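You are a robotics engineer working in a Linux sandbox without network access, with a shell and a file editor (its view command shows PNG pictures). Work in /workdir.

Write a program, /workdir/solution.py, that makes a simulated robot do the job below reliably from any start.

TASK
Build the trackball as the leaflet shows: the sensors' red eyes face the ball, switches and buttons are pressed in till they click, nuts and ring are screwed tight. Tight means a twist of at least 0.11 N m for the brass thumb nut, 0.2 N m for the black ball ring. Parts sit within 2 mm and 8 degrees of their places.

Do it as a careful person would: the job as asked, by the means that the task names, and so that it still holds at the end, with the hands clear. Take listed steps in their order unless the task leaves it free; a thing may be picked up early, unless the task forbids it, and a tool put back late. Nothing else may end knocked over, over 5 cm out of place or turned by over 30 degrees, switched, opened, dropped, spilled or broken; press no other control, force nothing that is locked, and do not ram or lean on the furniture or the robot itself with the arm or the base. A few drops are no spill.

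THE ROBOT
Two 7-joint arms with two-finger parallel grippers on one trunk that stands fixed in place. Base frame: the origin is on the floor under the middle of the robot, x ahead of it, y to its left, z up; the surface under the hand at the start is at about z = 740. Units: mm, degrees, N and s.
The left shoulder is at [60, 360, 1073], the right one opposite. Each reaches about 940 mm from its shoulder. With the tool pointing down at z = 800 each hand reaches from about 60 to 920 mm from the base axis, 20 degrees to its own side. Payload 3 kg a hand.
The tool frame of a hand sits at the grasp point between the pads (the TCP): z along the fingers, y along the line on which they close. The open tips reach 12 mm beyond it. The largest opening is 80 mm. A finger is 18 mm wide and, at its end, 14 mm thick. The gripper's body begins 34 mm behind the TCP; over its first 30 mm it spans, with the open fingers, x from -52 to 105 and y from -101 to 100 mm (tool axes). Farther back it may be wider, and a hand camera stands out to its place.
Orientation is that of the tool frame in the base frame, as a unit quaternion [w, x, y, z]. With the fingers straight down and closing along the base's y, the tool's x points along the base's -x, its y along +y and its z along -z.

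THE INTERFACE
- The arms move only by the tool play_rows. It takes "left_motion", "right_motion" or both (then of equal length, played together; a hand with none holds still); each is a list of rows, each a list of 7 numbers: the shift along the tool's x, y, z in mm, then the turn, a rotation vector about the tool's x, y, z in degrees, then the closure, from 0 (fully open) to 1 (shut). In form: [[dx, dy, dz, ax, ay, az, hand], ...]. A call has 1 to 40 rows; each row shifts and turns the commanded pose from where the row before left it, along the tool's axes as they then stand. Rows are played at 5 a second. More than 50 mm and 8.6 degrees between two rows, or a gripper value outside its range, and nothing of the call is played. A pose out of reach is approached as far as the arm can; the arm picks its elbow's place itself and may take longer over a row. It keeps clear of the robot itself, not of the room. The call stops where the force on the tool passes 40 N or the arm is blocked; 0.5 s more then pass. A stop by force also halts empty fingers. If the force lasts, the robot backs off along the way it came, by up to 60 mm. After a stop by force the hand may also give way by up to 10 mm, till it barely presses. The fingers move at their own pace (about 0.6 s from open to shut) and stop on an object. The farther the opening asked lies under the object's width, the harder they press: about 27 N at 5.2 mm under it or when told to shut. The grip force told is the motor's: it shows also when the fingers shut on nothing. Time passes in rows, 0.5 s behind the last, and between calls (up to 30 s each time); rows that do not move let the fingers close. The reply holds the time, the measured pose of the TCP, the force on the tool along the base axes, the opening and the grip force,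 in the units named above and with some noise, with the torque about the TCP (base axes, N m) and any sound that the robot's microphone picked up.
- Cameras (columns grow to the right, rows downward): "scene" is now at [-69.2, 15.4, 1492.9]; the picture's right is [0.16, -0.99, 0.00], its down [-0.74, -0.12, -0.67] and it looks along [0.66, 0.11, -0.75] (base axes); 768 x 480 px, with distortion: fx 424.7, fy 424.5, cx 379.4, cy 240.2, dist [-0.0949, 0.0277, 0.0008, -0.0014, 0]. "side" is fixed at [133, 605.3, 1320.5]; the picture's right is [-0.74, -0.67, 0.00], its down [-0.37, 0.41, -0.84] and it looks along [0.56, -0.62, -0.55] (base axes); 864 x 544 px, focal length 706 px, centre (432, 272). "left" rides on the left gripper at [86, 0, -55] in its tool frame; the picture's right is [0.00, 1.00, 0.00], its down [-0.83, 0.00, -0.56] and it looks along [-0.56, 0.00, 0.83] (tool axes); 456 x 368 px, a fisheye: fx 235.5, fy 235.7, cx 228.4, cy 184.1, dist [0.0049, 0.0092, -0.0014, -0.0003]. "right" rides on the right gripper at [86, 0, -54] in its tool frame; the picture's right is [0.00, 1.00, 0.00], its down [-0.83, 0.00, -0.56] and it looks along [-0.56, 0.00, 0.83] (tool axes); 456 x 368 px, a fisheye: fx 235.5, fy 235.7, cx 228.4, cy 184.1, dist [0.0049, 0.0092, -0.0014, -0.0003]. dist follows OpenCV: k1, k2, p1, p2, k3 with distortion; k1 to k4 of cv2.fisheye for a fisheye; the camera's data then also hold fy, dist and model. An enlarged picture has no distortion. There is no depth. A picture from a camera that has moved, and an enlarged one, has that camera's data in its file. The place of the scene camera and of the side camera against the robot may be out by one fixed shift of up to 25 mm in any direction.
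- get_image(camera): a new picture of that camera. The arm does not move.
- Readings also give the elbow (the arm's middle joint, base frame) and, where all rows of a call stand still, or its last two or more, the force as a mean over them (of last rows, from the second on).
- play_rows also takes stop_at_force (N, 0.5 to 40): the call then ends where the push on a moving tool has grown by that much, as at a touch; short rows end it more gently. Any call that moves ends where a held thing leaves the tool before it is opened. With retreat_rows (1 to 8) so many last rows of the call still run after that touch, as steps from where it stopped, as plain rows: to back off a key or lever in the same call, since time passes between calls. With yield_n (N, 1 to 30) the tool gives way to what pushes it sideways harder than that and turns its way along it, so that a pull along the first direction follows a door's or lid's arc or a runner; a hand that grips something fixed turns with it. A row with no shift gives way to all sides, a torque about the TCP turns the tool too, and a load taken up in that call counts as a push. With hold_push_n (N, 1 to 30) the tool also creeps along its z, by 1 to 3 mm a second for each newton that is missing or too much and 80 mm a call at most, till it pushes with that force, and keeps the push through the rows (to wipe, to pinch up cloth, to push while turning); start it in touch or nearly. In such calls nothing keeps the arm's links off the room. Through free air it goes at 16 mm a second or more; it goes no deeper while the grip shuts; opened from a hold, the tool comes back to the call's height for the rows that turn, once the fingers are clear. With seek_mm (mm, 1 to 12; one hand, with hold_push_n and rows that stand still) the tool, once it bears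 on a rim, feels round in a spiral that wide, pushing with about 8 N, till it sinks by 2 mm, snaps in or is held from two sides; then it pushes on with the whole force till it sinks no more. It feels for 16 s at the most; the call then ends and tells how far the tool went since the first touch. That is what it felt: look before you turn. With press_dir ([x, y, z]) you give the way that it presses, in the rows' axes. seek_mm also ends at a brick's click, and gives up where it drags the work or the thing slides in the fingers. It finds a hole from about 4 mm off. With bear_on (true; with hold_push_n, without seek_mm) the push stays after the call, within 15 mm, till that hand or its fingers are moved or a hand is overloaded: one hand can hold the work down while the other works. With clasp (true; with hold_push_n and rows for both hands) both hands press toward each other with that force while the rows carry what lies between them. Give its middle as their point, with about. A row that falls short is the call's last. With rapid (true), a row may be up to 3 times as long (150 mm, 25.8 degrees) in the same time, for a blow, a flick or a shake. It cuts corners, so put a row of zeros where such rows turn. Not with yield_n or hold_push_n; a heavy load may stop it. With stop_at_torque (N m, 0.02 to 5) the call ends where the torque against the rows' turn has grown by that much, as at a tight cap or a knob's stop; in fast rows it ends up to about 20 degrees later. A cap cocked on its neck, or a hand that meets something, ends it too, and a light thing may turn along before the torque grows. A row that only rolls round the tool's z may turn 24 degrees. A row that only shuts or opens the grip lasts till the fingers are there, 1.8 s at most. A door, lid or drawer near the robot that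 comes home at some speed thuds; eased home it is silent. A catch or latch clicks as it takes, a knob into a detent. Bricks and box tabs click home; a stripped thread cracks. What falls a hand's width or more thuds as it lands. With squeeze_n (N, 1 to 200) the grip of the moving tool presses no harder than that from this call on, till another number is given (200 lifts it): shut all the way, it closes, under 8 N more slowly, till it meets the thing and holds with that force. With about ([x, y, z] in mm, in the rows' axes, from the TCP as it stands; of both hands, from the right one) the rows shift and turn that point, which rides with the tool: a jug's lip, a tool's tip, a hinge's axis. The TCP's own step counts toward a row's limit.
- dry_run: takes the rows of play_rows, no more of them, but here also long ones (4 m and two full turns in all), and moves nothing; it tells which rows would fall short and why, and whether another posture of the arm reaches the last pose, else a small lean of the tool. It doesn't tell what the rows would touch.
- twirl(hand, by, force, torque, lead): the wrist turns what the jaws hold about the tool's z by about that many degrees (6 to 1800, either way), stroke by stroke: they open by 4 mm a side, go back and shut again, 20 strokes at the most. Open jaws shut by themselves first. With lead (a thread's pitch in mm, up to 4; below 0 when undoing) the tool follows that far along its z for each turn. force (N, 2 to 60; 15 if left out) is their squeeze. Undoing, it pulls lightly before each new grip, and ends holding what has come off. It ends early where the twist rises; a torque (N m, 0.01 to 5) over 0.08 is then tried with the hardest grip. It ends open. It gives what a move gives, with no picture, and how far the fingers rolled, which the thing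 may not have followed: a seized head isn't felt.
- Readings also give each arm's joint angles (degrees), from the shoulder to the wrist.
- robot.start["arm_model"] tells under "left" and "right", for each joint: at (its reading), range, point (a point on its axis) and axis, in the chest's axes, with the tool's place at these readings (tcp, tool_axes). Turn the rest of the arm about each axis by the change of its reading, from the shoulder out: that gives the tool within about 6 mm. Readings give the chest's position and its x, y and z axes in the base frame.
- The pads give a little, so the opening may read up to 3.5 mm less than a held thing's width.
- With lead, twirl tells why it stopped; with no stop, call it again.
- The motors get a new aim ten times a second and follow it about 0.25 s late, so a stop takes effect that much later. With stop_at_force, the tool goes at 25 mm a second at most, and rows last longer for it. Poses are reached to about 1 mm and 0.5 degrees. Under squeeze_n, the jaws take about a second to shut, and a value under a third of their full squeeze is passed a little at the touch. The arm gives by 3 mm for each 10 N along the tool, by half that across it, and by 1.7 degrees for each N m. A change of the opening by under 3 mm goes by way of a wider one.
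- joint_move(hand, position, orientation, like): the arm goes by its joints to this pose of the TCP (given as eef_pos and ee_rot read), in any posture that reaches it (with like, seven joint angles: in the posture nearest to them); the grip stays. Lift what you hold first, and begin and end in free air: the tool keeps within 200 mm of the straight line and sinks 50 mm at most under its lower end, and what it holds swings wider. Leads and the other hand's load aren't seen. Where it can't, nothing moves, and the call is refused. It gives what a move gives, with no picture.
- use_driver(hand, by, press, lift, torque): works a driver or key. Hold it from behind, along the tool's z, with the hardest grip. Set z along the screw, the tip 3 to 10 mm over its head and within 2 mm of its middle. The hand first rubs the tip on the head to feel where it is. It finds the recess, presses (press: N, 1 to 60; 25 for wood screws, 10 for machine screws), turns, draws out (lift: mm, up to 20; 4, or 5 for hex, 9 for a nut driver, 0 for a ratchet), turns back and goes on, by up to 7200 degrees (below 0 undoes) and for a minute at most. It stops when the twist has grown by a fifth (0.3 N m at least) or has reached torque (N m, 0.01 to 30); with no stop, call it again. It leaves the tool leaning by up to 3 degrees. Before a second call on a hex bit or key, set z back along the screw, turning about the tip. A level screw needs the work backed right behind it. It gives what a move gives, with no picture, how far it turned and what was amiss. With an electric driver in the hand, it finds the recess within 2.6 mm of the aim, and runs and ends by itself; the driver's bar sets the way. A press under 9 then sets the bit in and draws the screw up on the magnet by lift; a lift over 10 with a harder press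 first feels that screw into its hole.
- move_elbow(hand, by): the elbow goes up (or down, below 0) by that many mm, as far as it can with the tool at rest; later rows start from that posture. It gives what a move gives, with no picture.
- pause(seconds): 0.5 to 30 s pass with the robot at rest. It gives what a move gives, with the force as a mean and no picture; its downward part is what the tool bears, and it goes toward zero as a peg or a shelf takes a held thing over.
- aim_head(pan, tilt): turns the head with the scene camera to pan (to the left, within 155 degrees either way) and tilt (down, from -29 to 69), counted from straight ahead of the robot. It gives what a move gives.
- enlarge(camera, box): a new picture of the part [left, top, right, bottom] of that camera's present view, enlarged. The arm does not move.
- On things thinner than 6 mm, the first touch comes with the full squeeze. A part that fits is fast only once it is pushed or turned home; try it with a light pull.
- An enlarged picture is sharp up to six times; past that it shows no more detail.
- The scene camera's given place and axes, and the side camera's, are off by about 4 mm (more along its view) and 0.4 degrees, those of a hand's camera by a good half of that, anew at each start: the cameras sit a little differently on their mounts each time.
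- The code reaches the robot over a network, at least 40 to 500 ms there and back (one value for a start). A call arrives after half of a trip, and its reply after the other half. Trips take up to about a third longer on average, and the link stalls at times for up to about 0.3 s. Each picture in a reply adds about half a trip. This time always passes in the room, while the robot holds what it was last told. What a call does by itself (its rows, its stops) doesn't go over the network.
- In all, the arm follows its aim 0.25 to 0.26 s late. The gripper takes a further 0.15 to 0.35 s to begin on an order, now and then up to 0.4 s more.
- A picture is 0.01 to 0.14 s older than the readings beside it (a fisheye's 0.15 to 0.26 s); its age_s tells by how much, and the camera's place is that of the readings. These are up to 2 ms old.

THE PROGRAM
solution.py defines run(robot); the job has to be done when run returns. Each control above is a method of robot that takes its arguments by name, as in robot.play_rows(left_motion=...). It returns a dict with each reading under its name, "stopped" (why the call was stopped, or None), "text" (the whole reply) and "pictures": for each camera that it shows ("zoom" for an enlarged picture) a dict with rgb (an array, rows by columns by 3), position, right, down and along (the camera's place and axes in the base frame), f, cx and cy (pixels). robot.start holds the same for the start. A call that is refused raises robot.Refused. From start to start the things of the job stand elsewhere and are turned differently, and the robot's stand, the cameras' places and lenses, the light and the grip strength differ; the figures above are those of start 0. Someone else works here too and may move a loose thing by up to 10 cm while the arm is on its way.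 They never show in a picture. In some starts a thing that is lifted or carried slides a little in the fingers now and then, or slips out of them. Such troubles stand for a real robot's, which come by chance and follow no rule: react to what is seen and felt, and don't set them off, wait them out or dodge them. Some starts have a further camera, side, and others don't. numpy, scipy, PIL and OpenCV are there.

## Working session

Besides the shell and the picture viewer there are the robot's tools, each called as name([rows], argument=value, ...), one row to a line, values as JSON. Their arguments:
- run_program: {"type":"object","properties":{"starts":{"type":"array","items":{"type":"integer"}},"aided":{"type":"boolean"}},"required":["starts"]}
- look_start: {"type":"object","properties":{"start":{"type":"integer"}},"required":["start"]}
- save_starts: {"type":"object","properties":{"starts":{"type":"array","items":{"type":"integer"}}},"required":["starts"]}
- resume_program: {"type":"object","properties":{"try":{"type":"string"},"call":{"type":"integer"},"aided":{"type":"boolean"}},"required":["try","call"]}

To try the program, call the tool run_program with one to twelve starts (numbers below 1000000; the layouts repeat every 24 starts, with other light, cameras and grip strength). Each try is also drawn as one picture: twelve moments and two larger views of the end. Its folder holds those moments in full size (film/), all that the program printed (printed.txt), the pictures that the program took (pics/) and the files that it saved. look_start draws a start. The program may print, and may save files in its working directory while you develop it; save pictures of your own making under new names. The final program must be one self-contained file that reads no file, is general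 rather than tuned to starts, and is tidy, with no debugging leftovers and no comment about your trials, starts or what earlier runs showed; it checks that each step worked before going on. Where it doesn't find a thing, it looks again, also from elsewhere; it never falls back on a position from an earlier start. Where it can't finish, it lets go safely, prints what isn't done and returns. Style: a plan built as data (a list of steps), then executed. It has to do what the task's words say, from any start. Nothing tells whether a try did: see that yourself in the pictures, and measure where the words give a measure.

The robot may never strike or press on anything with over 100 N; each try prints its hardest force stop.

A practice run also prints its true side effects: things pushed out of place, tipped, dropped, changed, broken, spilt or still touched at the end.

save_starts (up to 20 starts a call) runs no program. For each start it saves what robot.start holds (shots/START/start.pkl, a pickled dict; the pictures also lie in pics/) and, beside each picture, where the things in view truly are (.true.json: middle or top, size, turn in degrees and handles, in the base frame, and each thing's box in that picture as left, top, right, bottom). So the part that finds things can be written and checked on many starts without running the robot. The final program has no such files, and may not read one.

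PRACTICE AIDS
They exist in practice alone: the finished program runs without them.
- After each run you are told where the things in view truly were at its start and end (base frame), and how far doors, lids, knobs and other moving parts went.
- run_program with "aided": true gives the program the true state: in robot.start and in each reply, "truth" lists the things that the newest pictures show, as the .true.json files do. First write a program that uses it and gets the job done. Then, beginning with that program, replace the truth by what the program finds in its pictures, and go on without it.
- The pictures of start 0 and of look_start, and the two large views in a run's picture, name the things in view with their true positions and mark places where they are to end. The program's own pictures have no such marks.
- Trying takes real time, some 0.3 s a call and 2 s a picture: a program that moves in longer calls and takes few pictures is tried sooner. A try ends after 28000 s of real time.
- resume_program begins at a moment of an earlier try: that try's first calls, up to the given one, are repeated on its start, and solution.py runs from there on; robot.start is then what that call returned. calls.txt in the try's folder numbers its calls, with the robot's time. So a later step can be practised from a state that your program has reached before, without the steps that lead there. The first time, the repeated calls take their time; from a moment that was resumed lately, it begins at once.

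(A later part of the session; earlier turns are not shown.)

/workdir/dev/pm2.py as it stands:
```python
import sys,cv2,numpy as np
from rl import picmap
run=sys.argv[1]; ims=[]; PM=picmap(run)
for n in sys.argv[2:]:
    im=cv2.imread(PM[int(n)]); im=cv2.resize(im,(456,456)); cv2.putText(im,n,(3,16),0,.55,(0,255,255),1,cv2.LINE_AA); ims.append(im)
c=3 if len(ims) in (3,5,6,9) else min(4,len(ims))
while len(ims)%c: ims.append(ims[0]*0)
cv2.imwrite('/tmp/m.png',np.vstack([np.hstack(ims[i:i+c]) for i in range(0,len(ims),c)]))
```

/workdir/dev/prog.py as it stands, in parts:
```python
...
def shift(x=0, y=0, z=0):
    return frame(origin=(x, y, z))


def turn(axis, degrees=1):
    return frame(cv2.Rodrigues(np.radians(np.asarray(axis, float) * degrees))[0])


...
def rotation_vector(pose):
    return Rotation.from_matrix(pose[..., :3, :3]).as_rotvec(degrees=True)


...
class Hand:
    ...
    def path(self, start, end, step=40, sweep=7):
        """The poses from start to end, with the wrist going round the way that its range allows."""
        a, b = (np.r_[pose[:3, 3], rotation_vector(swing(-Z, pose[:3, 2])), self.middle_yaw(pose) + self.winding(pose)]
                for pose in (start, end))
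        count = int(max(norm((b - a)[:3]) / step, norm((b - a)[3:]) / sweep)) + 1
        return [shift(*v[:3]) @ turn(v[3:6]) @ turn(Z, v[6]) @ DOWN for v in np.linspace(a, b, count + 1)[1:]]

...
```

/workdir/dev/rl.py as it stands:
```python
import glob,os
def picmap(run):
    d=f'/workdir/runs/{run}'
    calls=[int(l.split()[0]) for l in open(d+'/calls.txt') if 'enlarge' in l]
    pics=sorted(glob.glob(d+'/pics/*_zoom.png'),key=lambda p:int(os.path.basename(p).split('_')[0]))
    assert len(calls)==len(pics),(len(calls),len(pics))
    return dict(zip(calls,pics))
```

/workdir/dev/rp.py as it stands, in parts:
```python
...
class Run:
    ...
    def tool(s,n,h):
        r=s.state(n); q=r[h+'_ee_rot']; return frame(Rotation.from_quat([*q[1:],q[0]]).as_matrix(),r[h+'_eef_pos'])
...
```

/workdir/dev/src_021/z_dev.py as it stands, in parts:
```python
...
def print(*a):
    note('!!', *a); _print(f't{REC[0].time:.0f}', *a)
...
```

View /tmp/m.png

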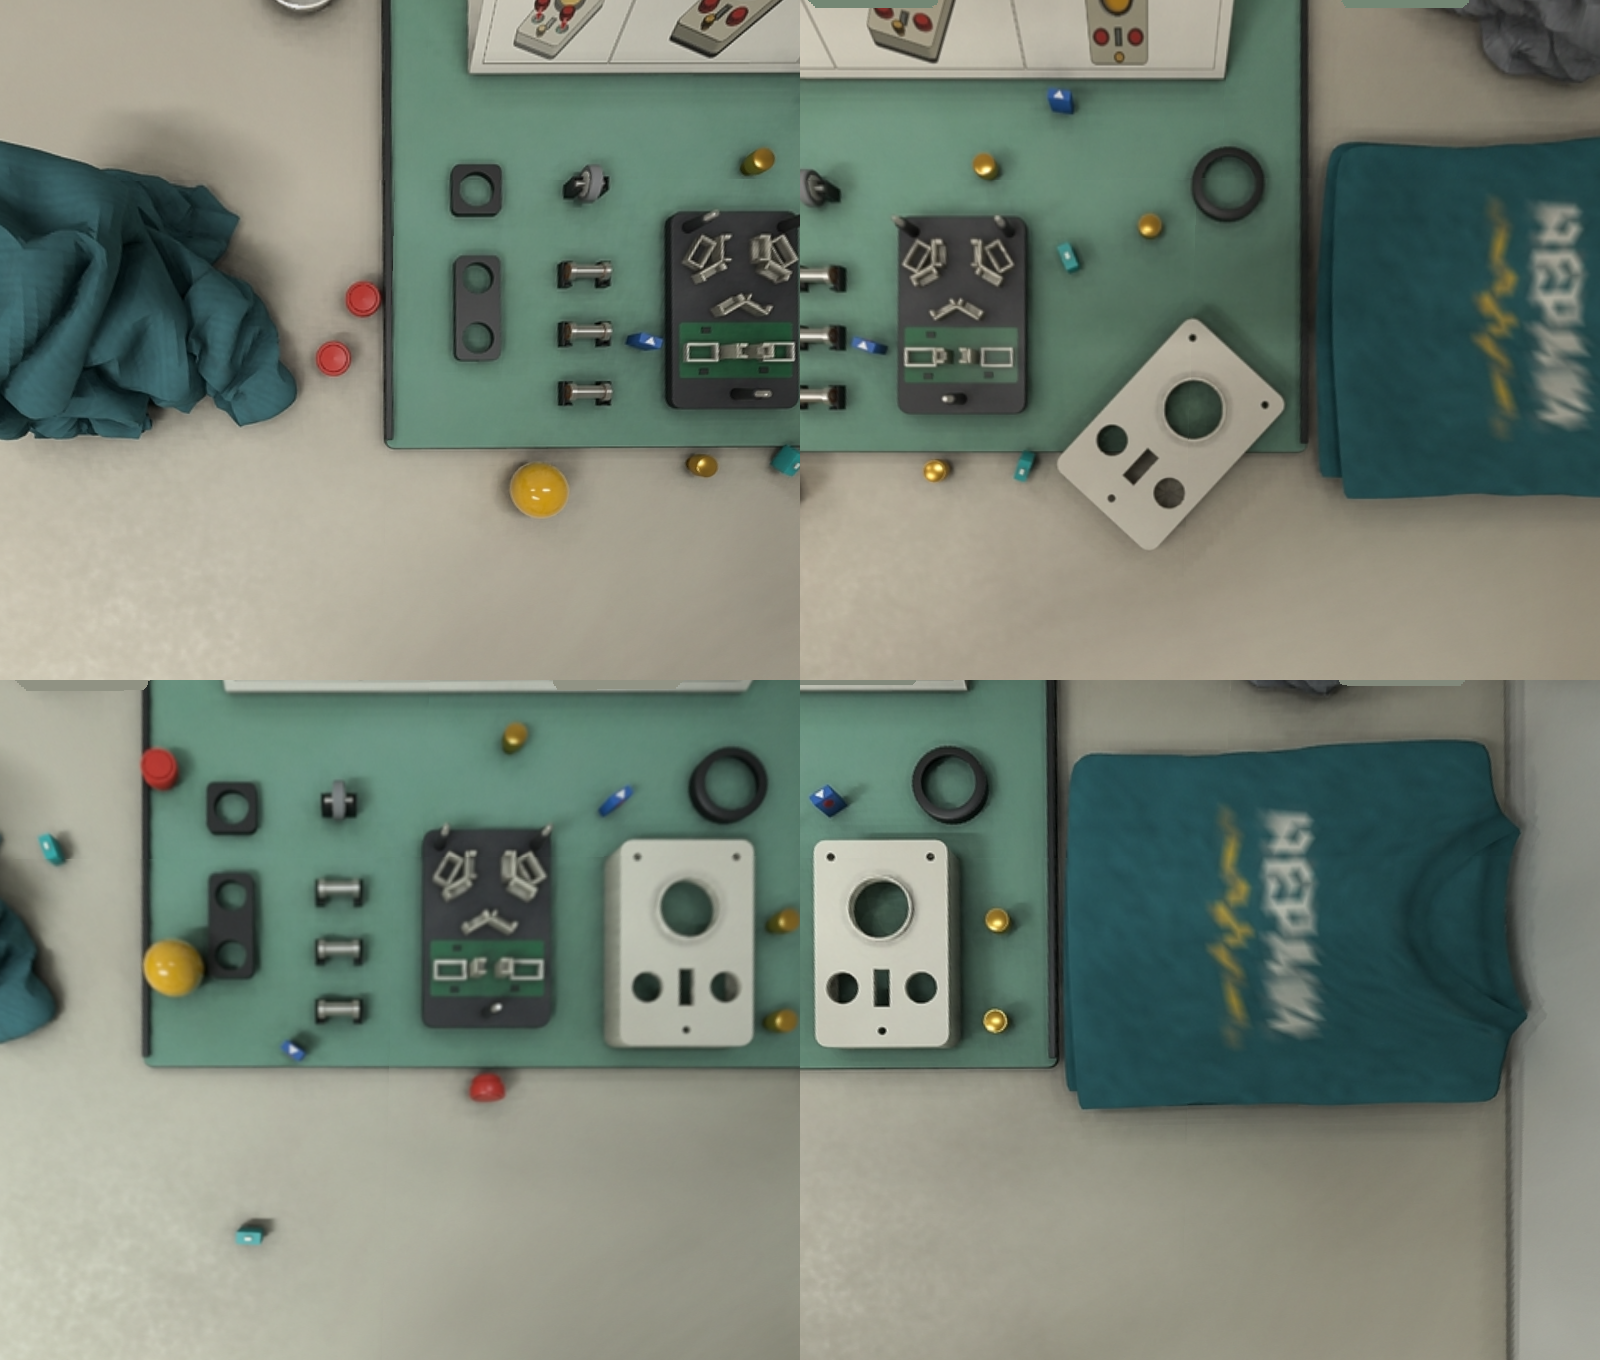

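```bash
cd /workdir/dev; python3 pm2.py 022_start35 21 26 33 37 47 48; python3 - <<'E'
from rp import *
import glob,os
r=Run('022_start35'); print(r.log[35][1],r.log[35][2]['text']); print(r.log[36][2]['text'][:600])
for d in sorted(glob.glob('/workdir/runs/022_start*')):
    r=Run(os.path.basename(d)); o=[]
    for n,e in enumerate(r.log[:130]):
        if e[0]=='play_rows' and e[1].get('squeeze_n')==200 and 'left_motion' in e[1]:
            w=80*(1-e[1]['left_motion'][0][6])
            if 12<w<18: o.append((n,round(w,1),e[2]['left_width'],r.log[n+1][2].get('left_width')))
    print(os.path.basename(d),o)
E
```

```text
{'left_motion': [[0, 0, 0, 0, 0, 0, 0.815]], 'squeeze_n': 200} time: 56.9
left_eef_pos: [679.5, -76.8, 772.2]
left_ee_rot: [-0.004, 0.707, 0.708, 0.004]
left_force: [1.3, 2.7, -0.8]
left_mean force: [0.51, 0.63, 0.52]
left_torque: [-0.07, 0.05, -0.01]
left_width: 19.7
left_grasp_force: 21.6
left_joint angles: [23.5, 63.6, 18.2, 65.4, -20.9, 54.4, -45.4]
left_elbow: [338.5, 208.2, 1145.1]
right_eef_pos: [458.5, -400.3, 961.7]
right_ee_rot: [0.001, -0.706, 0.708, -0.002]
right_force: [0.6, 0.4, -0.6]
right_mean force: [0.07, 0.08, 0.1]
right_torque: [0.0, 0.0, 0.0]
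right_width: 69.7
right_grasp_force: 0.2
right_joint angles: [0.1, -15.7, -6.1, 153.8, -2.6, 41.6, -93.7]
right_elbow: [53.4, -371.6, 1396.7]
left joints allow a turn about the tool's z of: [170.0, -180.0]
chest position: [0.0, 0.2, 1073.0]
chest axes: [[1.0, 0.0, -0.0001], [0.0, 1.0, -0.0001], [0.0001, 0.0001, 1.0]]
head pan, tilt: [-9.9, 48.5]
time: 58.7
left_eef_pos: [679.2, -77.1, 822.5]
left_ee_rot: [-0.003, 0.706, 0.708, 0.006]
left_force: [0.3, -0.8, -6.2]
left_mean force: [-0.49, 0.15, -5.71]
left_torque: [-0.02, -0.3, 0.01]
left_width: 20.1
left_grasp_force: 21.8
left_joint angles: [22.8, 57.9, 19.1, 68.2, -20.1, 57.2, -45.4]
left_elbow: [335.3, 215.3, 1172.5]
right_eef_pos: [458.6, -400.3, 961.6]
right_ee_rot: [0.001, -0.706, 0.708, -0.002]
right_force: [0.5, 0.0, -0.1]
right_mean force: [-0.25, -0.33, -0.11]
right_torque: [-0.01, -0.01, 0.02]
right_width: 69.7
right_grasp_force: 0.0
right_joint angles: [0.1, -15.7, -6.1, 15
022_start24 [(34, 15.2, 15.1, 15.1), (58, 14.9, 15.1, 15.1), (81, 15.0, 15.0, 15.0)]
022_start25 [(36, 14.6, 14.5, 14.5), (60, 14.5, 14.5, 14.5), (83, 14.5, 14.5, 14.5), (110, 13.1, 12.9, 12.9), (129, 13.0, 12.8, 12.8)]
022_start26 [(35, 14.9, 14.9, 14.9), (59, 14.7, 14.7, 14.7), (82, 15.1, 14.8, 14.8)]
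022_start27 [(42, 14.5, 14.7, 14.7), (61, 15.1, 14.5, 14.5), (85, 14.8, 14.7, 14.7)]
022_start28 [(35, 15.0, 15.1, 15.1), (58, 14.8, 14.7, 14.7), (81, 15.0, 15.0, 15.0)]
022_start29 [(34, 14.9, 14.7, 14.7), (57, 15.0, 15.2, 15.2), (80, 14.9, 14.9, 14.9)]
022_start30 [(35, 14.8, 14.9, 14.9), (60, 14.9, 14.7, 14.7), (87, 14.4, 14.4, 14.4)]
022_start31 [(34, 14.8, 14.7, 14.7), (57, 14.7, 14.9, 14.9), (81, 15.1, 15.3, 15.3)]
022_start32 [(34, 14.7, 14.4, 14.4), (58, 15.2, 15.1, 15.1), (82, 15.0, 15.1, 15.1)]
022_start33 [(45, 14.8, 14.9, 14.9), (69, 15.2, 15.2, 15.2), (100, 14.8, 15.2, 15.2)]
022_start34 [(34, 14.5, 14.8, 14.8), (57, 14.6, 14.8, 14.8), (80, 14.5, 14.5, 14.5)]
022_start35 [(35, 14.8, 19.7, 20.1)]
```

View /tmp/m.png

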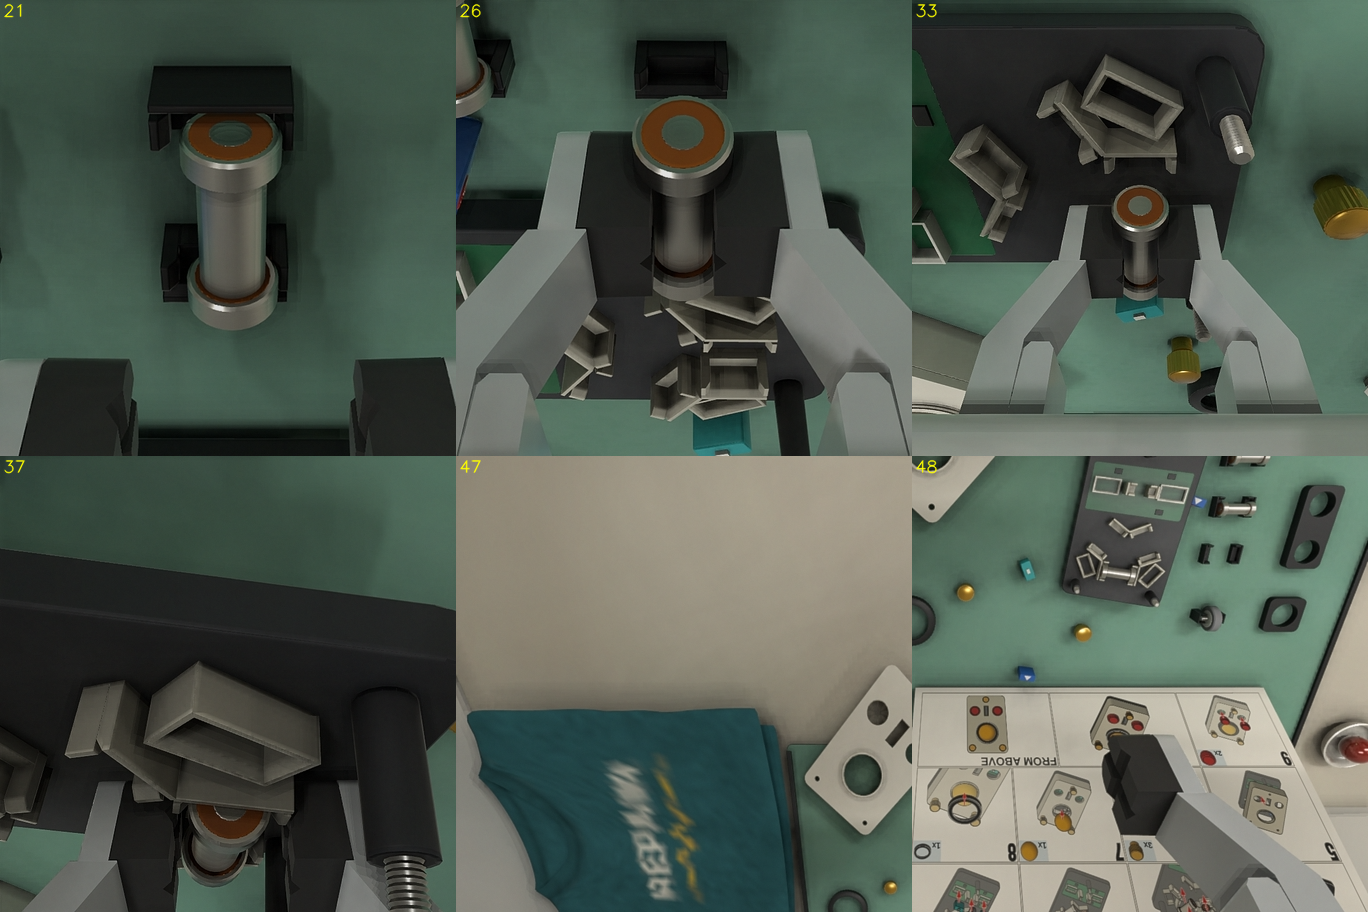

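```bash
cd /workdir/dev; cat > t34.py <<'E'
from rp import *
import glob,os
A=[]
for d in sorted(glob.glob('/workdir/runs/022_start*')):
    r=Run(os.path.basename(d)); E=[]
    for h in ('left',):
        cmd=r.tool(0,h); prev=None
        for n,(name,k,rep) in enumerate(r.log):
            if name=='play_rows' and h+'_motion' in k or k.get('hand')==h:
                T=r.tool(n,h)
                if name!='play_rows' or rep['stopped'] or 'hold_push_n' in k or 'commanded pose' in rep['text'] or 'reach' in rep['text']: cmd=T; prev=None; fresh=True; continue
                c0=cmd
                for row in k[h+'_motion']: cmd=cmd@shift(*row[:3])@turn(row[3:6])
                e=(T-cmd)[:3,3]; dist=norm((cmd-c0)[:3,3]); rest=not np.any(np.array(k[h+'_motion'][-1][:6]).round(6))
                if os.path.basename(d)==sys.argv[1] and n<90: print(n,'d%.0f'%dist,len(k[h+'_motion']),'rest' if rest else '',e,rotation_vector(inv(cmd)@T))
                if prev is not None: A.append((*prev,*e,dist,rest))
                prev=e
A=np.array(A)
for lo,hi in ((0,.5),(.5,8),(8,30),(30,70),(70,1000)):
    B=A[(A[:,6]>=lo)&(A[:,6]<hi)&(abs(A[:,:6]).max(1)<6)]
    print(lo,hi,len(B),'sd',B[:,3:6].std(0),'mean',B[:,3:6].mean(0),'sd diff',(B[:,3:6]-B[:,:3]).std(0),'corr',[np.corrcoef(B[:,i],B[:,3+i])[0,1].round(2) for i in range(3)])
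E
python3 t34.py 022_start24
```

```text
2 d174 9 rest [ 0.5  0.6 -1.9] [ 0.13  0.05 -0.1 ]
14 d272 11 rest [ 0.29  1.43 -0.04] [-0.3   0.11  0.22]
16 d2 20 rest [ 0.38 -0.73  0.17] [ 0.05  0.23 -0.17]
19 d46 6 rest [ 0.49 -0.65 -0.64] [-0.08  0.12 -0.17]
21 d14 1  [-0.36 -0.94 -0.39] [-0.12  0.09 -0.09]
22 d18 9  [-0.17 -1.01 -0.69] [-0.17  0.06 -0.14]
23 d0 1 rest [-0.07 -0.91 -0.59] [-0.17  0.06 -0.14]
24 d35 5 rest [-1.02 -1.07  0.01] [ 0.23 -0.02 -0.14]
26 d119 7 rest [-0.23 -1.03 -1.23] [ 0.   -0.02 -0.17]
29 d1 1  [ 0.03 -0.16 -1.23] [ 0.01 -0.1  -0.11]
30 d29 8 rest [-0.43 -0.63  0.6 ] [ 0.01 -0.14 -0.1 ]
34 d0 1 rest [0. 0. 0.] [-0.  0. -0.]
35 d50 5 rest [1.1 1.2 0.6] [ 0.   -0.   -0.08]
37 d134 8 rest [ 0.3   0.37 -0.57] [ 0.07  0.09 -0.06]
39 d0 20 rest [ 0.41 -0.45 -0.51] [0.08 0.04 0.02]
42 d46 22 rest [-0.35 -1.36 -1.27] [-0.14  0.15 -0.41]
44 d13 1  [ 0.13 -1.44 -0.79] [ 0.1   0.24 -0.2 ]
45 d18 10  [-0.11 -1.11 -1.14] [ 0.17  0.26 -0.14]
46 d0 1 rest [ 0.19 -0.71 -0.94] [ 0.17 -0.22 -0.22]
47 d35 5 rest [-0.38  0.04 -1.04] [ 0.17 -0.22 -0.22]
49 d107 13 rest [-0.9  -0.61 -1.48] [ 0.07  0.18 -0.06]
52 d1 1  [-1.49 -0.71 -1.58] [0.05 0.25 0.1 ]
53 d29 8 rest [-0.25 -0.12 -1.66] [ 0.16  0.06 -0.07]
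58 d0 1 rest [ 0.   0.1 -0.1] [-0.  0. -0.]
59 d50 5 rest [ 0.3 -0.3  0.4] [0. 0. 0.]
61 d130 14 rest [-0.96 -0.47  0.55] [-0.07 -0.09 -0.14]
63 d0 20 rest [-0.37  0.51 -0.21] [ 0.14  0.02 -0.06]
66 d46 22 rest [-1.02 -0.08 -0.7 ] [-0.36  0.05 -0.12]
68 d14 1  [-0.64  0.07 -0.48] [-0.46  0.09 -0.15]
69 d18 9  [-0.33  0.01 -0.29] [-0.55  0.12 -0.17]
70 d0 1 rest [-0.23  0.01 -0.29] [ 0.01  0.04 -0.17]
71 d35 5 rest [-1.67  0.48 -1.19] [-0.15  0.04 -0.17]
73 d159 13 rest [-1.03  0.19 -0.81] [-0.13 -0.28  0.01]
76 d0 1  [-0.74  0.28 -0.91] [-0.13 -0.37 -0.07]
77 d29 8 rest [-1.2   0.18 -0.3 ] [-0.13 -0.42 -0.06]
80 d16 9  [-0.76 -0.36  1.82] [-0.16 -0.61 -0.08]
81 d0 1 rest [-1.26 -0.36 -0.28] [ 0.18 -0.22  0.03]
82 d50 5 rest [-2.25 -0.23  1.42] [ 0.18 -0.22 -0.08]
84 d460 16 rest [-2.4   0.71 -1.15] [-0.43  0.06  0.07]
0 0.5 465 sd [0.86 0.91 1.31] mean [-0.07  0.03 -0.77] sd diff [0.66 0.5  0.77] corr [np.float64(0.71), np.float64(0.85), np.float64(0.83)]
0.5 8 338 sd [1.24 1.14 1.55] mean [-0.03  0.03 -0.82] sd diff [0.72 0.79 0.71] corr [np.float64(0.87), np.float64(0.83), np.float64(0.9)]
8 30 384 sd [0.96 1.1  1.39] mean [-0.06  0.04 -0.11] sd diff [0.77 0.71 0.82] corr [np.float64(0.69), np.float64(0.8), np.float64(0.83)]
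30 70 454 sd [1.07 1.2  1.44] mean [-0.18  0.12 -0.39] sd diff [0.89 0.92 1.  ] corr [np.float64(0.61), np.float64(0.66), np.float64(0.73)]
70 1000 338 sd [1.4  1.4  1.55] mean [-0.12  0.08 -0.46] sd diff [1.52 1.45 1.47] corr [np.float64(0.32), np.float64(0.36), np.float64(0.52)]
```

```bash
cd /workdir/dev; python3 t34.py 022_start35 | head -16; cat > t35.py <<'E'
from rp import *
import glob,os
# simulate gains: e_k sequences (measured - commanded) between resets
SEQ=[]
for d in sorted(glob.glob('/workdir/runs/022_start*')):
    r=Run(os.path.basename(d)); h='left'; cmd=r.tool(0,h); s=[]; D=[]
    for n,(name,k,rep) in enumerate(r.log):
        if name=='play_rows' and h+'_motion' in k or k.get('hand')==h:
            T=r.tool(n,h)
            if name!='play_rows' or rep['stopped'] or 'hold_push_n' in k or 'commanded pose' in rep['text'] or 'reach' in rep['text']: cmd=T; SEQ.append(s); s=[]; continue
            c0=cmd
            for row in k[h+'_motion']: cmd=cmd@shift(*row[:3])@turn(row[3:6])
            s.append(((T-cmd)[:3,3],norm((cmd-c0)[:3,3]),norm(rep['left_force'])))
            if len(s)>1 and .5<s[-1][1]<35: D.append(s[-1][0]-s[-2][0])
    print(os.path.basename(d),np.std(D,0),end='; ')
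print()
for g,thr in ((.3,1.2),(.3,3),(.5,3),(.6,3),(.7,3),(.85,3),(1,3)):
    R=[]
    for s in SEQ:
        est=np.zeros(3)
        for i,(e,d,f) in enumerate(s):
            m=e-est
            if i and .5<d<35 and f<2: R.append(m)
            est=est+m*(1 if abs(m).max()>thr else g)
    R=np.array(R); print(g,thr,R.std(0),np.percentile(abs(R),99,axis=0))
E
python3 t35.py
```

```text
1 d165 9 rest [ 1.5 -1.3 -1.3] [ 0.13 -0.07 -0.1 ]
14 d318 12 rest [ 0.62  1.82 -0.02] [ 0.12 -0.01 -0.14]
15 d4 3 rest [ 0.63  1.15 -0.39] [ 0.12 -0.01 -0.16]
17 d0 20 rest [-0.16  0.05  0.79] [-0.08  0.21 -0.05]
20 d47 6 rest [ 1.78 -0.78  1.79] [ 0.12 -0.17  0.04]
22 d15 1  [ 0.4  -1.43  1.59] [-0.04 -0.08  0.21]
23 d18 9  [-0.53 -0.26 -0.7 ] [-0.2   0.02  0.38]
24 d0 1 rest [-0.63 -0.16 -0.7 ] [-0.2   0.02 -0.19]
25 d35 5 rest [-0.55 -0.07 -0.2 ] [ 0.21  0.1  -0.19]
27 d120 7 rest [-0.    2.12 -1.83] [ 0.   -0.09 -0.06]
30 d2 1  [ 0.29  1.8  -1.32] [ 0.   -0.21 -0.08]
31 d28 8 rest [-0.03  0.34 -0.72] [ 0.   -0.24 -0.08]
34 d16 10  [-0.56  0.04  0.95] [-0.08 -0.02 -0.05]
35 d0 1 rest [-0.16  1.84 -0.55] [-0.08 -0.02 -0.05]
36 d50 5 rest [-0.53  1.56 -0.25] [-0.32  0.06 -0.14]
38 d0 1 rest [-0.53  1.26 -0.15] [ 0.16  0.06 -0.13]
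022_start24 [0.67 0.73 0.71]; 022_start25 [0.67 0.66 0.7 ]; 022_start26 [0.75 0.86 0.87]; 022_start27 [0.44 0.49 0.6 ]; 022_start28 [0.68 0.8  0.83]; 022_start29 [0.63 0.69 0.88]; 022_start30 [0.71 0.61 0.69]; 022_start31 [0.9  0.94 0.81]; 022_start32 [0.99 0.87 0.79]; 022_start33 [0.9  0.86 0.84]; 022_start34 [0.54 0.53 0.59]; 022_start35 [0.55 0.75 1.14]; 
0.3 1.2 [0.78 0.78 0.78] [2.34 2.35 2.3 ]
0.3 3 [0.82 0.77 0.86] [2.61 2.27 2.23]
0.5 3 [0.75 0.73 0.76] [2.44 2.27 1.95]
0.6 3 [0.73 0.72 0.73] [2.32 2.16 1.95]
0.7 3 [0.73 0.73 0.72] [2.22 2.26 2.  ]
0.85 3 [0.75 0.75 0.73] [2.26 2.37 2.09]
1 3 [0.78 0.79 0.75] [2.3  2.39 2.24]
```

```bash
cd /workdir/dev; wc -l src/*; cat src/a_geom.py src/b_models.py
```

```text
  181 src/a_geom.py
  188 src/b_models.py
  262 src/c_vision.py
  165 src/d_hand.py
  261 src/e_bench.py
  182 src/f_planner.py
  465 src/g_assembler.py
   33 src/h_plan.py
   71 src/z_dev.py
   44 src/z_drop.txt
 1852 total
"""Builds the trackball with two arms, guided by the cameras on the hands.

Units are mm, degrees, N and N m; a pose is a 4 x 4 matrix. The file reads from the bottom up:
PLAN lists the steps of the leaflet, Assembler carries them out, Planner chooses grips and paths,
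Bench keeps track of where things are, Hand drives one arm, and the functions at the top measure
poses by fitting the outlines of simple solid models to pictures.
"""
import copy
from collections import Counter
from dataclasses import dataclass
from functools import lru_cache
from itertools import chain, islice, product

import cv2
import numpy as np
from numpy.linalg import inv, norm
from scipy.spatial import ConvexHull
from scipy.spatial.transform import Rotation


# ---------------------------------------------------------------- frames

X, Y, Z = np.eye(3)


def frame(rotation=np.eye(3), origin=(0, 0, 0)):
    pose = np.eye(4)
    pose[:3, :3], pose[:3, 3] = rotation, origin
    return pose


def shift(x=0, y=0, z=0):
    return frame(origin=(x, y, z))


def turn(axis, degrees=1):
    return frame(cv2.Rodrigues(np.radians(np.asarray(axis, float) * degrees))[0])


def about(point, motion):
    """The motion, carried out about a point instead of the origin."""
    return shift(*point) @ motion @ shift(*-point)


def moved(pose, points):
    return points @ np.swapaxes(pose[..., :3, :3], -1, -2) + pose[..., None, :3, 3]


def rotation_vector(pose):
    return Rotation.from_matrix(pose[..., :3, :3]).as_rotvec(degrees=True)


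def angle(a, b):
    return np.degrees(np.arctan2(norm(np.cross(a, b), axis=-1), np.sum(a * b, -1)))


def swing(a, b):
    """The shortest turn that takes direction a to direction b."""
    return turn(unit(np.cross(a, b)), angle(a, b))


def heading(vector):
    return np.degrees(np.arctan2(vector[..., 1], vector[..., 0]))


def unit(vector):
    return vector / max(norm(vector), 1e-9)


def wrap(degrees):
    return (degrees + 180) % 360 - 180


def spins(step, span=360):
    return [turn(Z, a) for a in np.arange(0, span, step)]


# ---------------------------------------------------------------- solid models

def box(x0, x1, y0, y1, z0, z1):
    return np.array([(x, y, z) for x in (x0, x1) for y in (y0, y1) for z in (z0, z1)], float)


def lathe(*profile, sides=24):
    a = np.arange(sides) * 2 * np.pi / sides
    return np.vstack([np.c_[r * np.cos(a), r * np.sin(a), np.full(sides, z)] for r, z in profile])


def disc(radius, z, x=0, y=0):
    return lathe((radius, z - 0.1), (radius, z), sides=32 if radius > 10 else 16) + (x, y, 0)


def sphere(radius, count=300):
    z = np.linspace(-1, 1, count)
    a = np.arange(count) * np.pi * (3 - np.sqrt(5))
    return radius * np.c_[np.sqrt(1 - z * z) * np.cos(a), np.sqrt(1 - z * z) * np.sin(a), z]


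def slab(half_x, half_y, radius, z0, z1):
    corners = lathe((radius, z0), (radius, z1), sides=16 if radius > 2 else 4)
    spread = box(radius - half_x, half_x - radius, radius - half_y, half_y - radius, 0, 0)[::2]
    points = (corners[:, None] + spread).reshape(-1, 3)
    return points[ConvexHull(points).vertices]


# How a solid differs from what lies round it: weights on log R, G and B, of which the best counts.
LIGHT, DARK = (0.4, 0.4, 0.2), (-0.2, -0.6, -0.2)
TONES = {
    "light": [LIGHT, (1, 0, 0), (1, 0, 0)],
    "groove": [LIGHT, (1, 0, 0), (1, 0, 0)],
    "raised": [LIGHT] * 3,
    "dark": [DARK] * 3,
    "hole": [DARK] * 3,
    "gap": [(-1.5, 2, -0.5), LIGHT, LIGHT],
    "green": [(-1.2, 1.2, 0)] * 3,
    "blue": [(-0.3, -0.7, 1)] * 3,
    "teal": [(-1, 0.2, 0.8)] * 3,
    "red": [(1, -0.7, -0.3)] * 3,
    "yellow": [(0.7, 0.3, -1)] * 3,
    "glossy": [(0.7, 0.3, -1), (-0.1, -0.3, -0.1), (0.16, 0.16, 0.08)],
    "grey": [(1, -1.4, 0.4), (0.16, 0.16, 0.08), (-0.16, -0.16, -0.08)],
    "black": [(1.5, -2, 0.5), DARK, DARK],
    "white": [LIGHT, (0.8, 0.8, 0.4), (1, -1.4, 0.4)],
    "unseen": [(0, 0, 0)] * 3,
}


class Shape:
    """Convex solids, each given as its corner points and a tone."""

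    def __init__(self, solids):
        faces = [np.unique(ConvexHull(points).equations.round(4), axis=0) for points, _ in solids]
        self.points = np.vstack([points for points, _ in solids])
        self.planes = np.vstack(faces)
        self.point_counts = [len(points) for points, _ in solids]
        self.plane_counts = [len(planes) for planes in faces]
        self.tones = [tone for _, tone in solids]
        self.up = Z

    def at(self, pose):
        other = copy.copy(self)
        normals = self.planes[:, :3] @ pose[:3, :3].T
        other.planes = np.c_[normals, self.planes[:, 3] - normals @ pose[:3, 3]]
        other.points, other.up = moved(pose, self.points), pose[:3, :3] @ self.up
        return other

    def plus(self, others):
        total = copy.copy(self)
        for other in others:
            total.points = np.vstack([total.points, other.points])
            total.planes = np.vstack([total.planes, other.planes])
            total.point_counts = total.point_counts + other.point_counts
            total.plane_counts = total.plane_counts + other.plane_counts
            total.tones = total.tones + other.tones
        return total

    def solids(self):
        """The corner points and the planes of each solid."""
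        return zip(np.split(self.points, np.cumsum(self.point_counts)[:-1]),
                   np.split(self.planes, np.cumsum(self.plane_counts)[:-1]))

    def skin(self, spacing):
        """Points spread over the surface."""
        found = [self.points]
        for points, planes in self.solids():
            lines = [np.linspace(a, b, int((b - a) / spacing) + 2) for a, b in zip(points.min(0), points.max(0))]
            cloud = np.stack(np.meshgrid(*lines), -1).reshape(-1, 3)
            outside = (cloud @ planes[:, :3].T + planes[:, 3]).max(1)
            found.append(cloud[(outside < 0.1) & (outside > -0.6 * spacing)])
        return np.vstack(found)

    def first_hit(self, origin, rays):
        """For each ray the solid that it meets first (-1 for none) and how far along."""
        slope = (self.planes[:, :3] @ rays.T).astype(np.float32) + 1e-12
        reach = -(self.planes[:, :3] @ origin + self.planes[:, 3]).astype(np.float32)[:, None] / slope
        starts = np.cumsum([0] + self.plane_counts[:-1])
        enter = np.maximum.reduceat(np.where(slope < 0, reach, 0), starts)
        leave = np.minimum.reduceat(np.where(slope > 0, reach, np.inf), starts)
        enter[enter >= leave] = np.inf
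        distance = enter.min(0)
        return np.where(np.isfinite(distance), enter.argmin(0), -1), distance


def gripper(opening, inner=None):
    """The gripper in its tool frame, fingers first. With inner, the pads fill the way that they close."""
    near = (opening if inner is None else inner) / 2 + 0.1
    half, fingers = opening / 2, []
    tip = [(x * side, z) for x, z in ((8.6, -5.6), (8.6, 8.1), (7.55, 10.55), (5.1, 11.6)) for side in (1, -1)]
    arm = ((8.1, -5.6), (15.8, -5.6), (17.3, -25), (29.4, -25), (17.3, -35), (29.4, -35))
    for side in (1, -1):
        fingers += [(np.array([(x, side * y, z) for x, z in tip for y in (near, half + 9.6)]), "dark"),
                    (np.array([(x, side * (half + y), z) for x, z in tip for y in (9.6, 14.4)]), "unseen"),
                    (np.array([(x, side * (half + y), z) for y, z in arm for x in (8.6, -8.6)]), "unseen")]
    return Shape(fingers)


PALM = Shape([(box(-24, 24, -101, 101, -100, -35), "unseen")])
HAND_BODY = PALM.plus([Shape([
    (box(-52, -24, -17, 17, -82, -44), "unseen"),
    (np.array([(x, y, z) for x, z in ((24, -50), (87, -46), (105, -72), (24, -95)) for y in (-14, 14)]), "unseen"),
    (lathe((50, -100), (60, -260), sides=12), "unseen")])])


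def roller_cradles(height, tone):
    walls = [box(-9.9, 9.9, 17.6, 18.9, 0, height), box(7.65, 9.9, 11.5, 18.9, 0, height),
             box(-9.9, -7.65, 11.5, 18.9, 0, height), box(-9.9, 9.9, 11.5, 18.9, 0, 3.2)]
    return Shape([(wall * (1, side, 1), tone) for wall in walls for side in (1, -1)])


def wheel_fork(height, tone):
    return Shape([(box(-5.4, 5.4, 6 * side, 14 * side, 0, height), tone) for side in (1, -1)])


def round_ball(bearing, radius):
    """A frame on the chassis at this bearing and distance from the ball's axis, its x pointing outward."""
    return shift(26) @ turn(Z, bearing) @ shift(radius)


# The chassis, from the middle of its plate's top, with x toward the ball.
PLATE_HEIGHT = 12.4
STUDS = [(-67, 0), (66, 38), (66, -38)]
SOCKETS = [(-34, 30), (-34, -30)]
POST = Shape([(lathe((4.5, 0), (4.5, 22), sides=16), "dark"),
              (lathe((2.5, 22), (2.5, 31.5), (1.5, 32.5), sides=12), "grey")])
CHASSIS = Shape([(slab(78.7, 50.7, 9.2, -9.6, 0), "dark"), (slab(22, 45, 2, 0, 0.3) + (-32, 0, 0), "green")]).plus(
    [Shape([(box(-7.3, 7.3, -12.25, 12.25, 0, 5.8), "raised")]).at(shift(*place)) for place in SOCKETS]
    + [Shape([(box(-6.45, 6.45, -11.35, 11.35, 0, 8.7), "raised")]).at(round_ball(a, 36.9)) for a in (60, -60)]
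    + [roller_cradles(11.4, "raised").at(round_ball(a, 20.5)) for a in (0, 120, 240)]
    + [wheel_fork(20.2, "raised").at(shift(-34))]
    + [POST.at(shift(*place)) for place in STUDS])

# The work board, from the point on its mat under the wheel's holder.
TABLE_HEIGHT, MAT_THICKNESS = 740, 7
ON_ITS_SIDE = turn(X, 90)
RACKS = {"roller": [shift(x, 0, 11.8) @ ON_ITS_SIDE for x in (-68, -116, -164)],
         "wheel": [shift(0, 0, 15.8) @ ON_ITS_SIDE]}
HOLDERS = Shape([(slab(42, 18, 5, 0, 9.6) + (-95, 87, 0), "dark"), (slab(20, 20, 5, 0, 7.7) + (1, 87, 0), "dark")]).plus(
    [roller_cradles(10.6, "dark").at(shift(rack[0, 3])) for rack in RACKS["roller"]] + [wheel_fork(19.4, "dark")])
MAT = Shape([(slab(250, 280, 8, -MAT_THICKNESS, 0) + (40, -118, 0), "unseen")])
RIMS = Shape([(box(-205, 285, y - 3.5, y + 3.5, 0, 4.5), "unseen") for y in (158.5, -394.5)])
LEAFLET = Shape([(np.array([(x, y, z) for x, z in ((93, 0), (237, 260), (290, 260), (290, 0)) for y in (-330, 94)]),
                  "unseen")])
BOARD = HOLDERS.plus([MAT, RIMS, LEAFLET])


# ---------------------------------------------------------------- the parts

DOWN = turn(Y, 180)
HALF_TURNS = [np.eye(4), turn(Z, 180), turn(X, 180), turn(Y, 180)]


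def tilts(step, most):
    """Turns that point z evenly in all directions up to this far from upright."""
    counts = {a: max(1, round(360 * np.sin(np.radians(a)) / step)) for a in np.arange(0, most + 1, step)}
    return [spin @ turn(X, a) for a, count in counts.items() for spin in spins(360 / count)]


@dataclass(frozen=True, eq=False)
class Grip:
    pose: np.ndarray       # the tool's axes at the point of the part that lies between the pads
    width: float
    depth: float = 8       # how far beyond the TCP that point lies
    fitting: bool = True   # whether the part can be fitted in this grip
    lean: float = 180      # how far the tool may swing about the line on which it closes
    cost: float = 0


@dataclass(frozen=True, eq=False)
class Kind:
    """A kind of part. Its frame lies in its middle, or in the top of the cover."""
    name: str
    count: int
    shape: Shape
    grips: list
    attitudes: list    # the orientations to try when looking for it
    rests: list        # its directions that may point up when it is set down, the fitted one first
    same: list         # turns that make no difference
    colour: tuple = () # if it has a clear one: the range of hue, the least saturation and brightness
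    is_round: bool = True

    @property
    def radius(self):
        return norm(self.shape.points, axis=1).max()

    def coloured(self, hsv):
        """The pixels that have the part's colour."""
        low, high, palest, darkest = self.colour
        return ((hsv[..., 0] - low) % 360 < high - low) & (hsv[..., 1] > palest) & (hsv[..., 2] > darkest)

    def tilt(self, pose):
        """How far the part is from the attitude in which it is fitted."""
        return 0 if self.name == "ball" else abs(angle(pose[:3, 2], Z) - angle(self.rests[0], Z))

    def squared(self, pose):
        """The same pose, with a round part rolled so that its y points as high as it can."""
        if self.name == "ball":
            return shift(*pose[:3, 3])
        return pose @ turn(Z, heading(pose[2]) - 90) if self.is_round else pose

    def nearest(self, seat, pose):
        """Of all poses in which the part sits in a seat, the one nearest to this pose."""
        if self.name == "ball":
            return frame(pose[:3, :3], seat[:3, 3])
        twins = [seat @ twin for twin in self.same]
        if self.is_round:
            twins = [frame((swing(pose[:3, 2], twin[:3, 2]) @ pose)[:3, :3], seat[:3, 3]) for twin in twins]
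        return min(twins, key=lambda twin: norm(rotation_vector(inv(twin) @ pose)))


def block_grips(height, across_x, across_y):
    square = [Grip(shift(z=z) @ turn(Z, yaw) @ DOWN, width, fitting=z > 0, cost=cost)
              for z in (height, -2) for yaw, width, cost in ((90, across_x, 0), (0, across_y, 12))]
    width = lambda yaw: across_x * abs(np.sin(np.radians(yaw))) + across_y * np.cos(np.radians(yaw))
    return square + [Grip(turn(Z, yaw) @ DOWN, width(yaw), fitting=False, cost=40) for yaw in (-60, -30, 30, 60)]


UPRIGHT = [np.eye(4)]
BLOCK_RESTS = [Z, X, -X, Y, -Y, -Z]
BLOCK_ATTITUDES = ([spin @ rest for rest in (np.eye(4), turn(X, 90), turn(Y, 90)) for spin in spins(10, 180)]
                   + [tilt @ spin for tilt in tilts(22.5, 90)[1:] for spin in spins(22.5, 180)])

ROLLER = Kind(
    "roller", 3,
    Shape([(lathe((5, -11.2), (5, 11.2)), "grey")]
          + [(lathe((6.7, 11.2), (7, 11.5), (7, 15.6), (6.7, 15.9)) * (1, 1, end), "grey") for end in (1, -1)]
          + [(disc(5.85, 16) * (1, 1, end), "red") for end in (1, -1)]),
    [Grip(turn(X, 90) @ turn(Z, 90), 10, 7, lean=0)],
    [spin @ ON_ITS_SIDE for spin in spins(10, 180)] + tilts(15, 75), [Y], HALF_TURNS[::2])
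WHEEL = Kind(
    "wheel", 1,
    Shape([(lathe((13, -4.5), (14, -3.5), (14, 3.5), (13, 4.5), sides=32), "grey"),
           (lathe((2.5, -10.8), (2.5, 10.8), sides=12), "grey"), (disc(9.5, 4.6), "white"), (disc(9.5, -4.5), "white")]),
    [Grip(shift(y=10) @ turn(X, 90), 9, lean=0), Grip(turn(X, 90) @ turn(Z, 90), 28, fitting=False)],
    ROLLER.attitudes, [Y], HALF_TURNS[::2])
SENSOR = Kind(
    "sensor", 2,
    Shape([(slab(8.9, 3.9, 0.35, -10.1, 10.1), "blue"),
           (np.array([(x, y, z) for x, y in ((-4, 2.6), (4, 2.6), (0, -3)) for z in (10.1, 10.2)]), "light"),
           (moved(shift(0, -3.9, 3.6) @ turn(X, 90), lathe((3.8, 0), (3.8, 0.45), sides=16)), "red")]),
    block_grips(7.5, 18, 8), BLOCK_ATTITUDES, BLOCK_RESTS, UPRIGHT, (203, 250, 0.36, 40), is_round=False)
SWITCH = Kind(
    "switch", 2,
    Shape([(slab(9.8, 4.8, 0.3, -7.2, 7.1), "teal"), (box(-2.4, 2.4, -1.4, 1.4, 7.1, 8.6), "light"),
           (box(-7, 7, -3, 3, -8.5, -7.2), "unseen")]),
    block_grips(3, 20, 10), BLOCK_ATTITUDES, BLOCK_RESTS, HALF_TURNS[:2], (172, 200, 0.42, 115), is_round=False)
COVER = Kind(
    "cover", 1,
    Shape([(slab(79.1, 51.1, 9.1, -23.4, 0), "white"), (lathe((24.5, 0), (24.5, 3.3), sides=32) + (26, 0, 0), "unseen"),
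           (disc(22.7, 3.4, 26), "hole"), (box(-48.45, -19.55, -6, 6, 0, 0.1), "hole"),
           (box(-72, 72, -44, 44, -25.5, -23.4), "unseen")]
          + [(disc(2.95, 0.1, *place), "hole") for place in STUDS]
          + [(disc(12.15, 0.1, *place), "hole") for place in SOCKETS]),
    [Grip(shift(26, y, -3) @ DOWN, 30, lean=12) for y in (35.8, -35.8)], spins(5), [Z], UPRIGHT, is_round=False)
NUT = Kind(
    "nut", 3,
    Shape([(lathe((5.8, -9.1), (5.8, -3)), "yellow"), (lathe((5.8, -3), (8.9, -0.9), (8.9, 7.9), (5.2, 9)), "yellow")]),
    [Grip(shift(z=3.5) @ DOWN, 17.8)], tilts(15, 180), [Z, Y, -Z], UPRIGHT, (25, 85, 0.22, 35))
BALL = Kind(
    "ball", 1, Shape([(sphere(21.85), "glossy")]), [Grip(DOWN, 44, 6)], UPRIGHT, [Z], UPRIGHT, (25, 70, 0.45, 90))
RING = Kind(
    "ring", 1,
    Shape([(lathe((29.4, -5), (29.4, 3.2), sides=48), "black"), (disc(20.8, 3.3), "gap")]),
    [Grip(DOWN, 58.5, 9.5, lean=36)], tilts(12, 36), [Z], UPRIGHT)
BUTTON = Kind(
    "button", 2,
    Shape([(lathe((10, -8.7), (11.65, -7), (11.65, -1.5)), "red"),
           (lathe((13.55, -1.5), (13.85, -1.2), (13.85, 7.25), (12.5, 8.8), sides=32), "red"), (disc(10.2, 8.9), "groove")]),
    [Grip(shift(z=3.5) @ DOWN, 27.8)], tilts(15, 180), [Z, Y, -Z], UPRIGHT, (-20, 18, 0.4, 70))
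KINDS = [COVER, BALL, RING, BUTTON, SENSOR, SWITCH, NUT, WHEEL, ROLLER]
```

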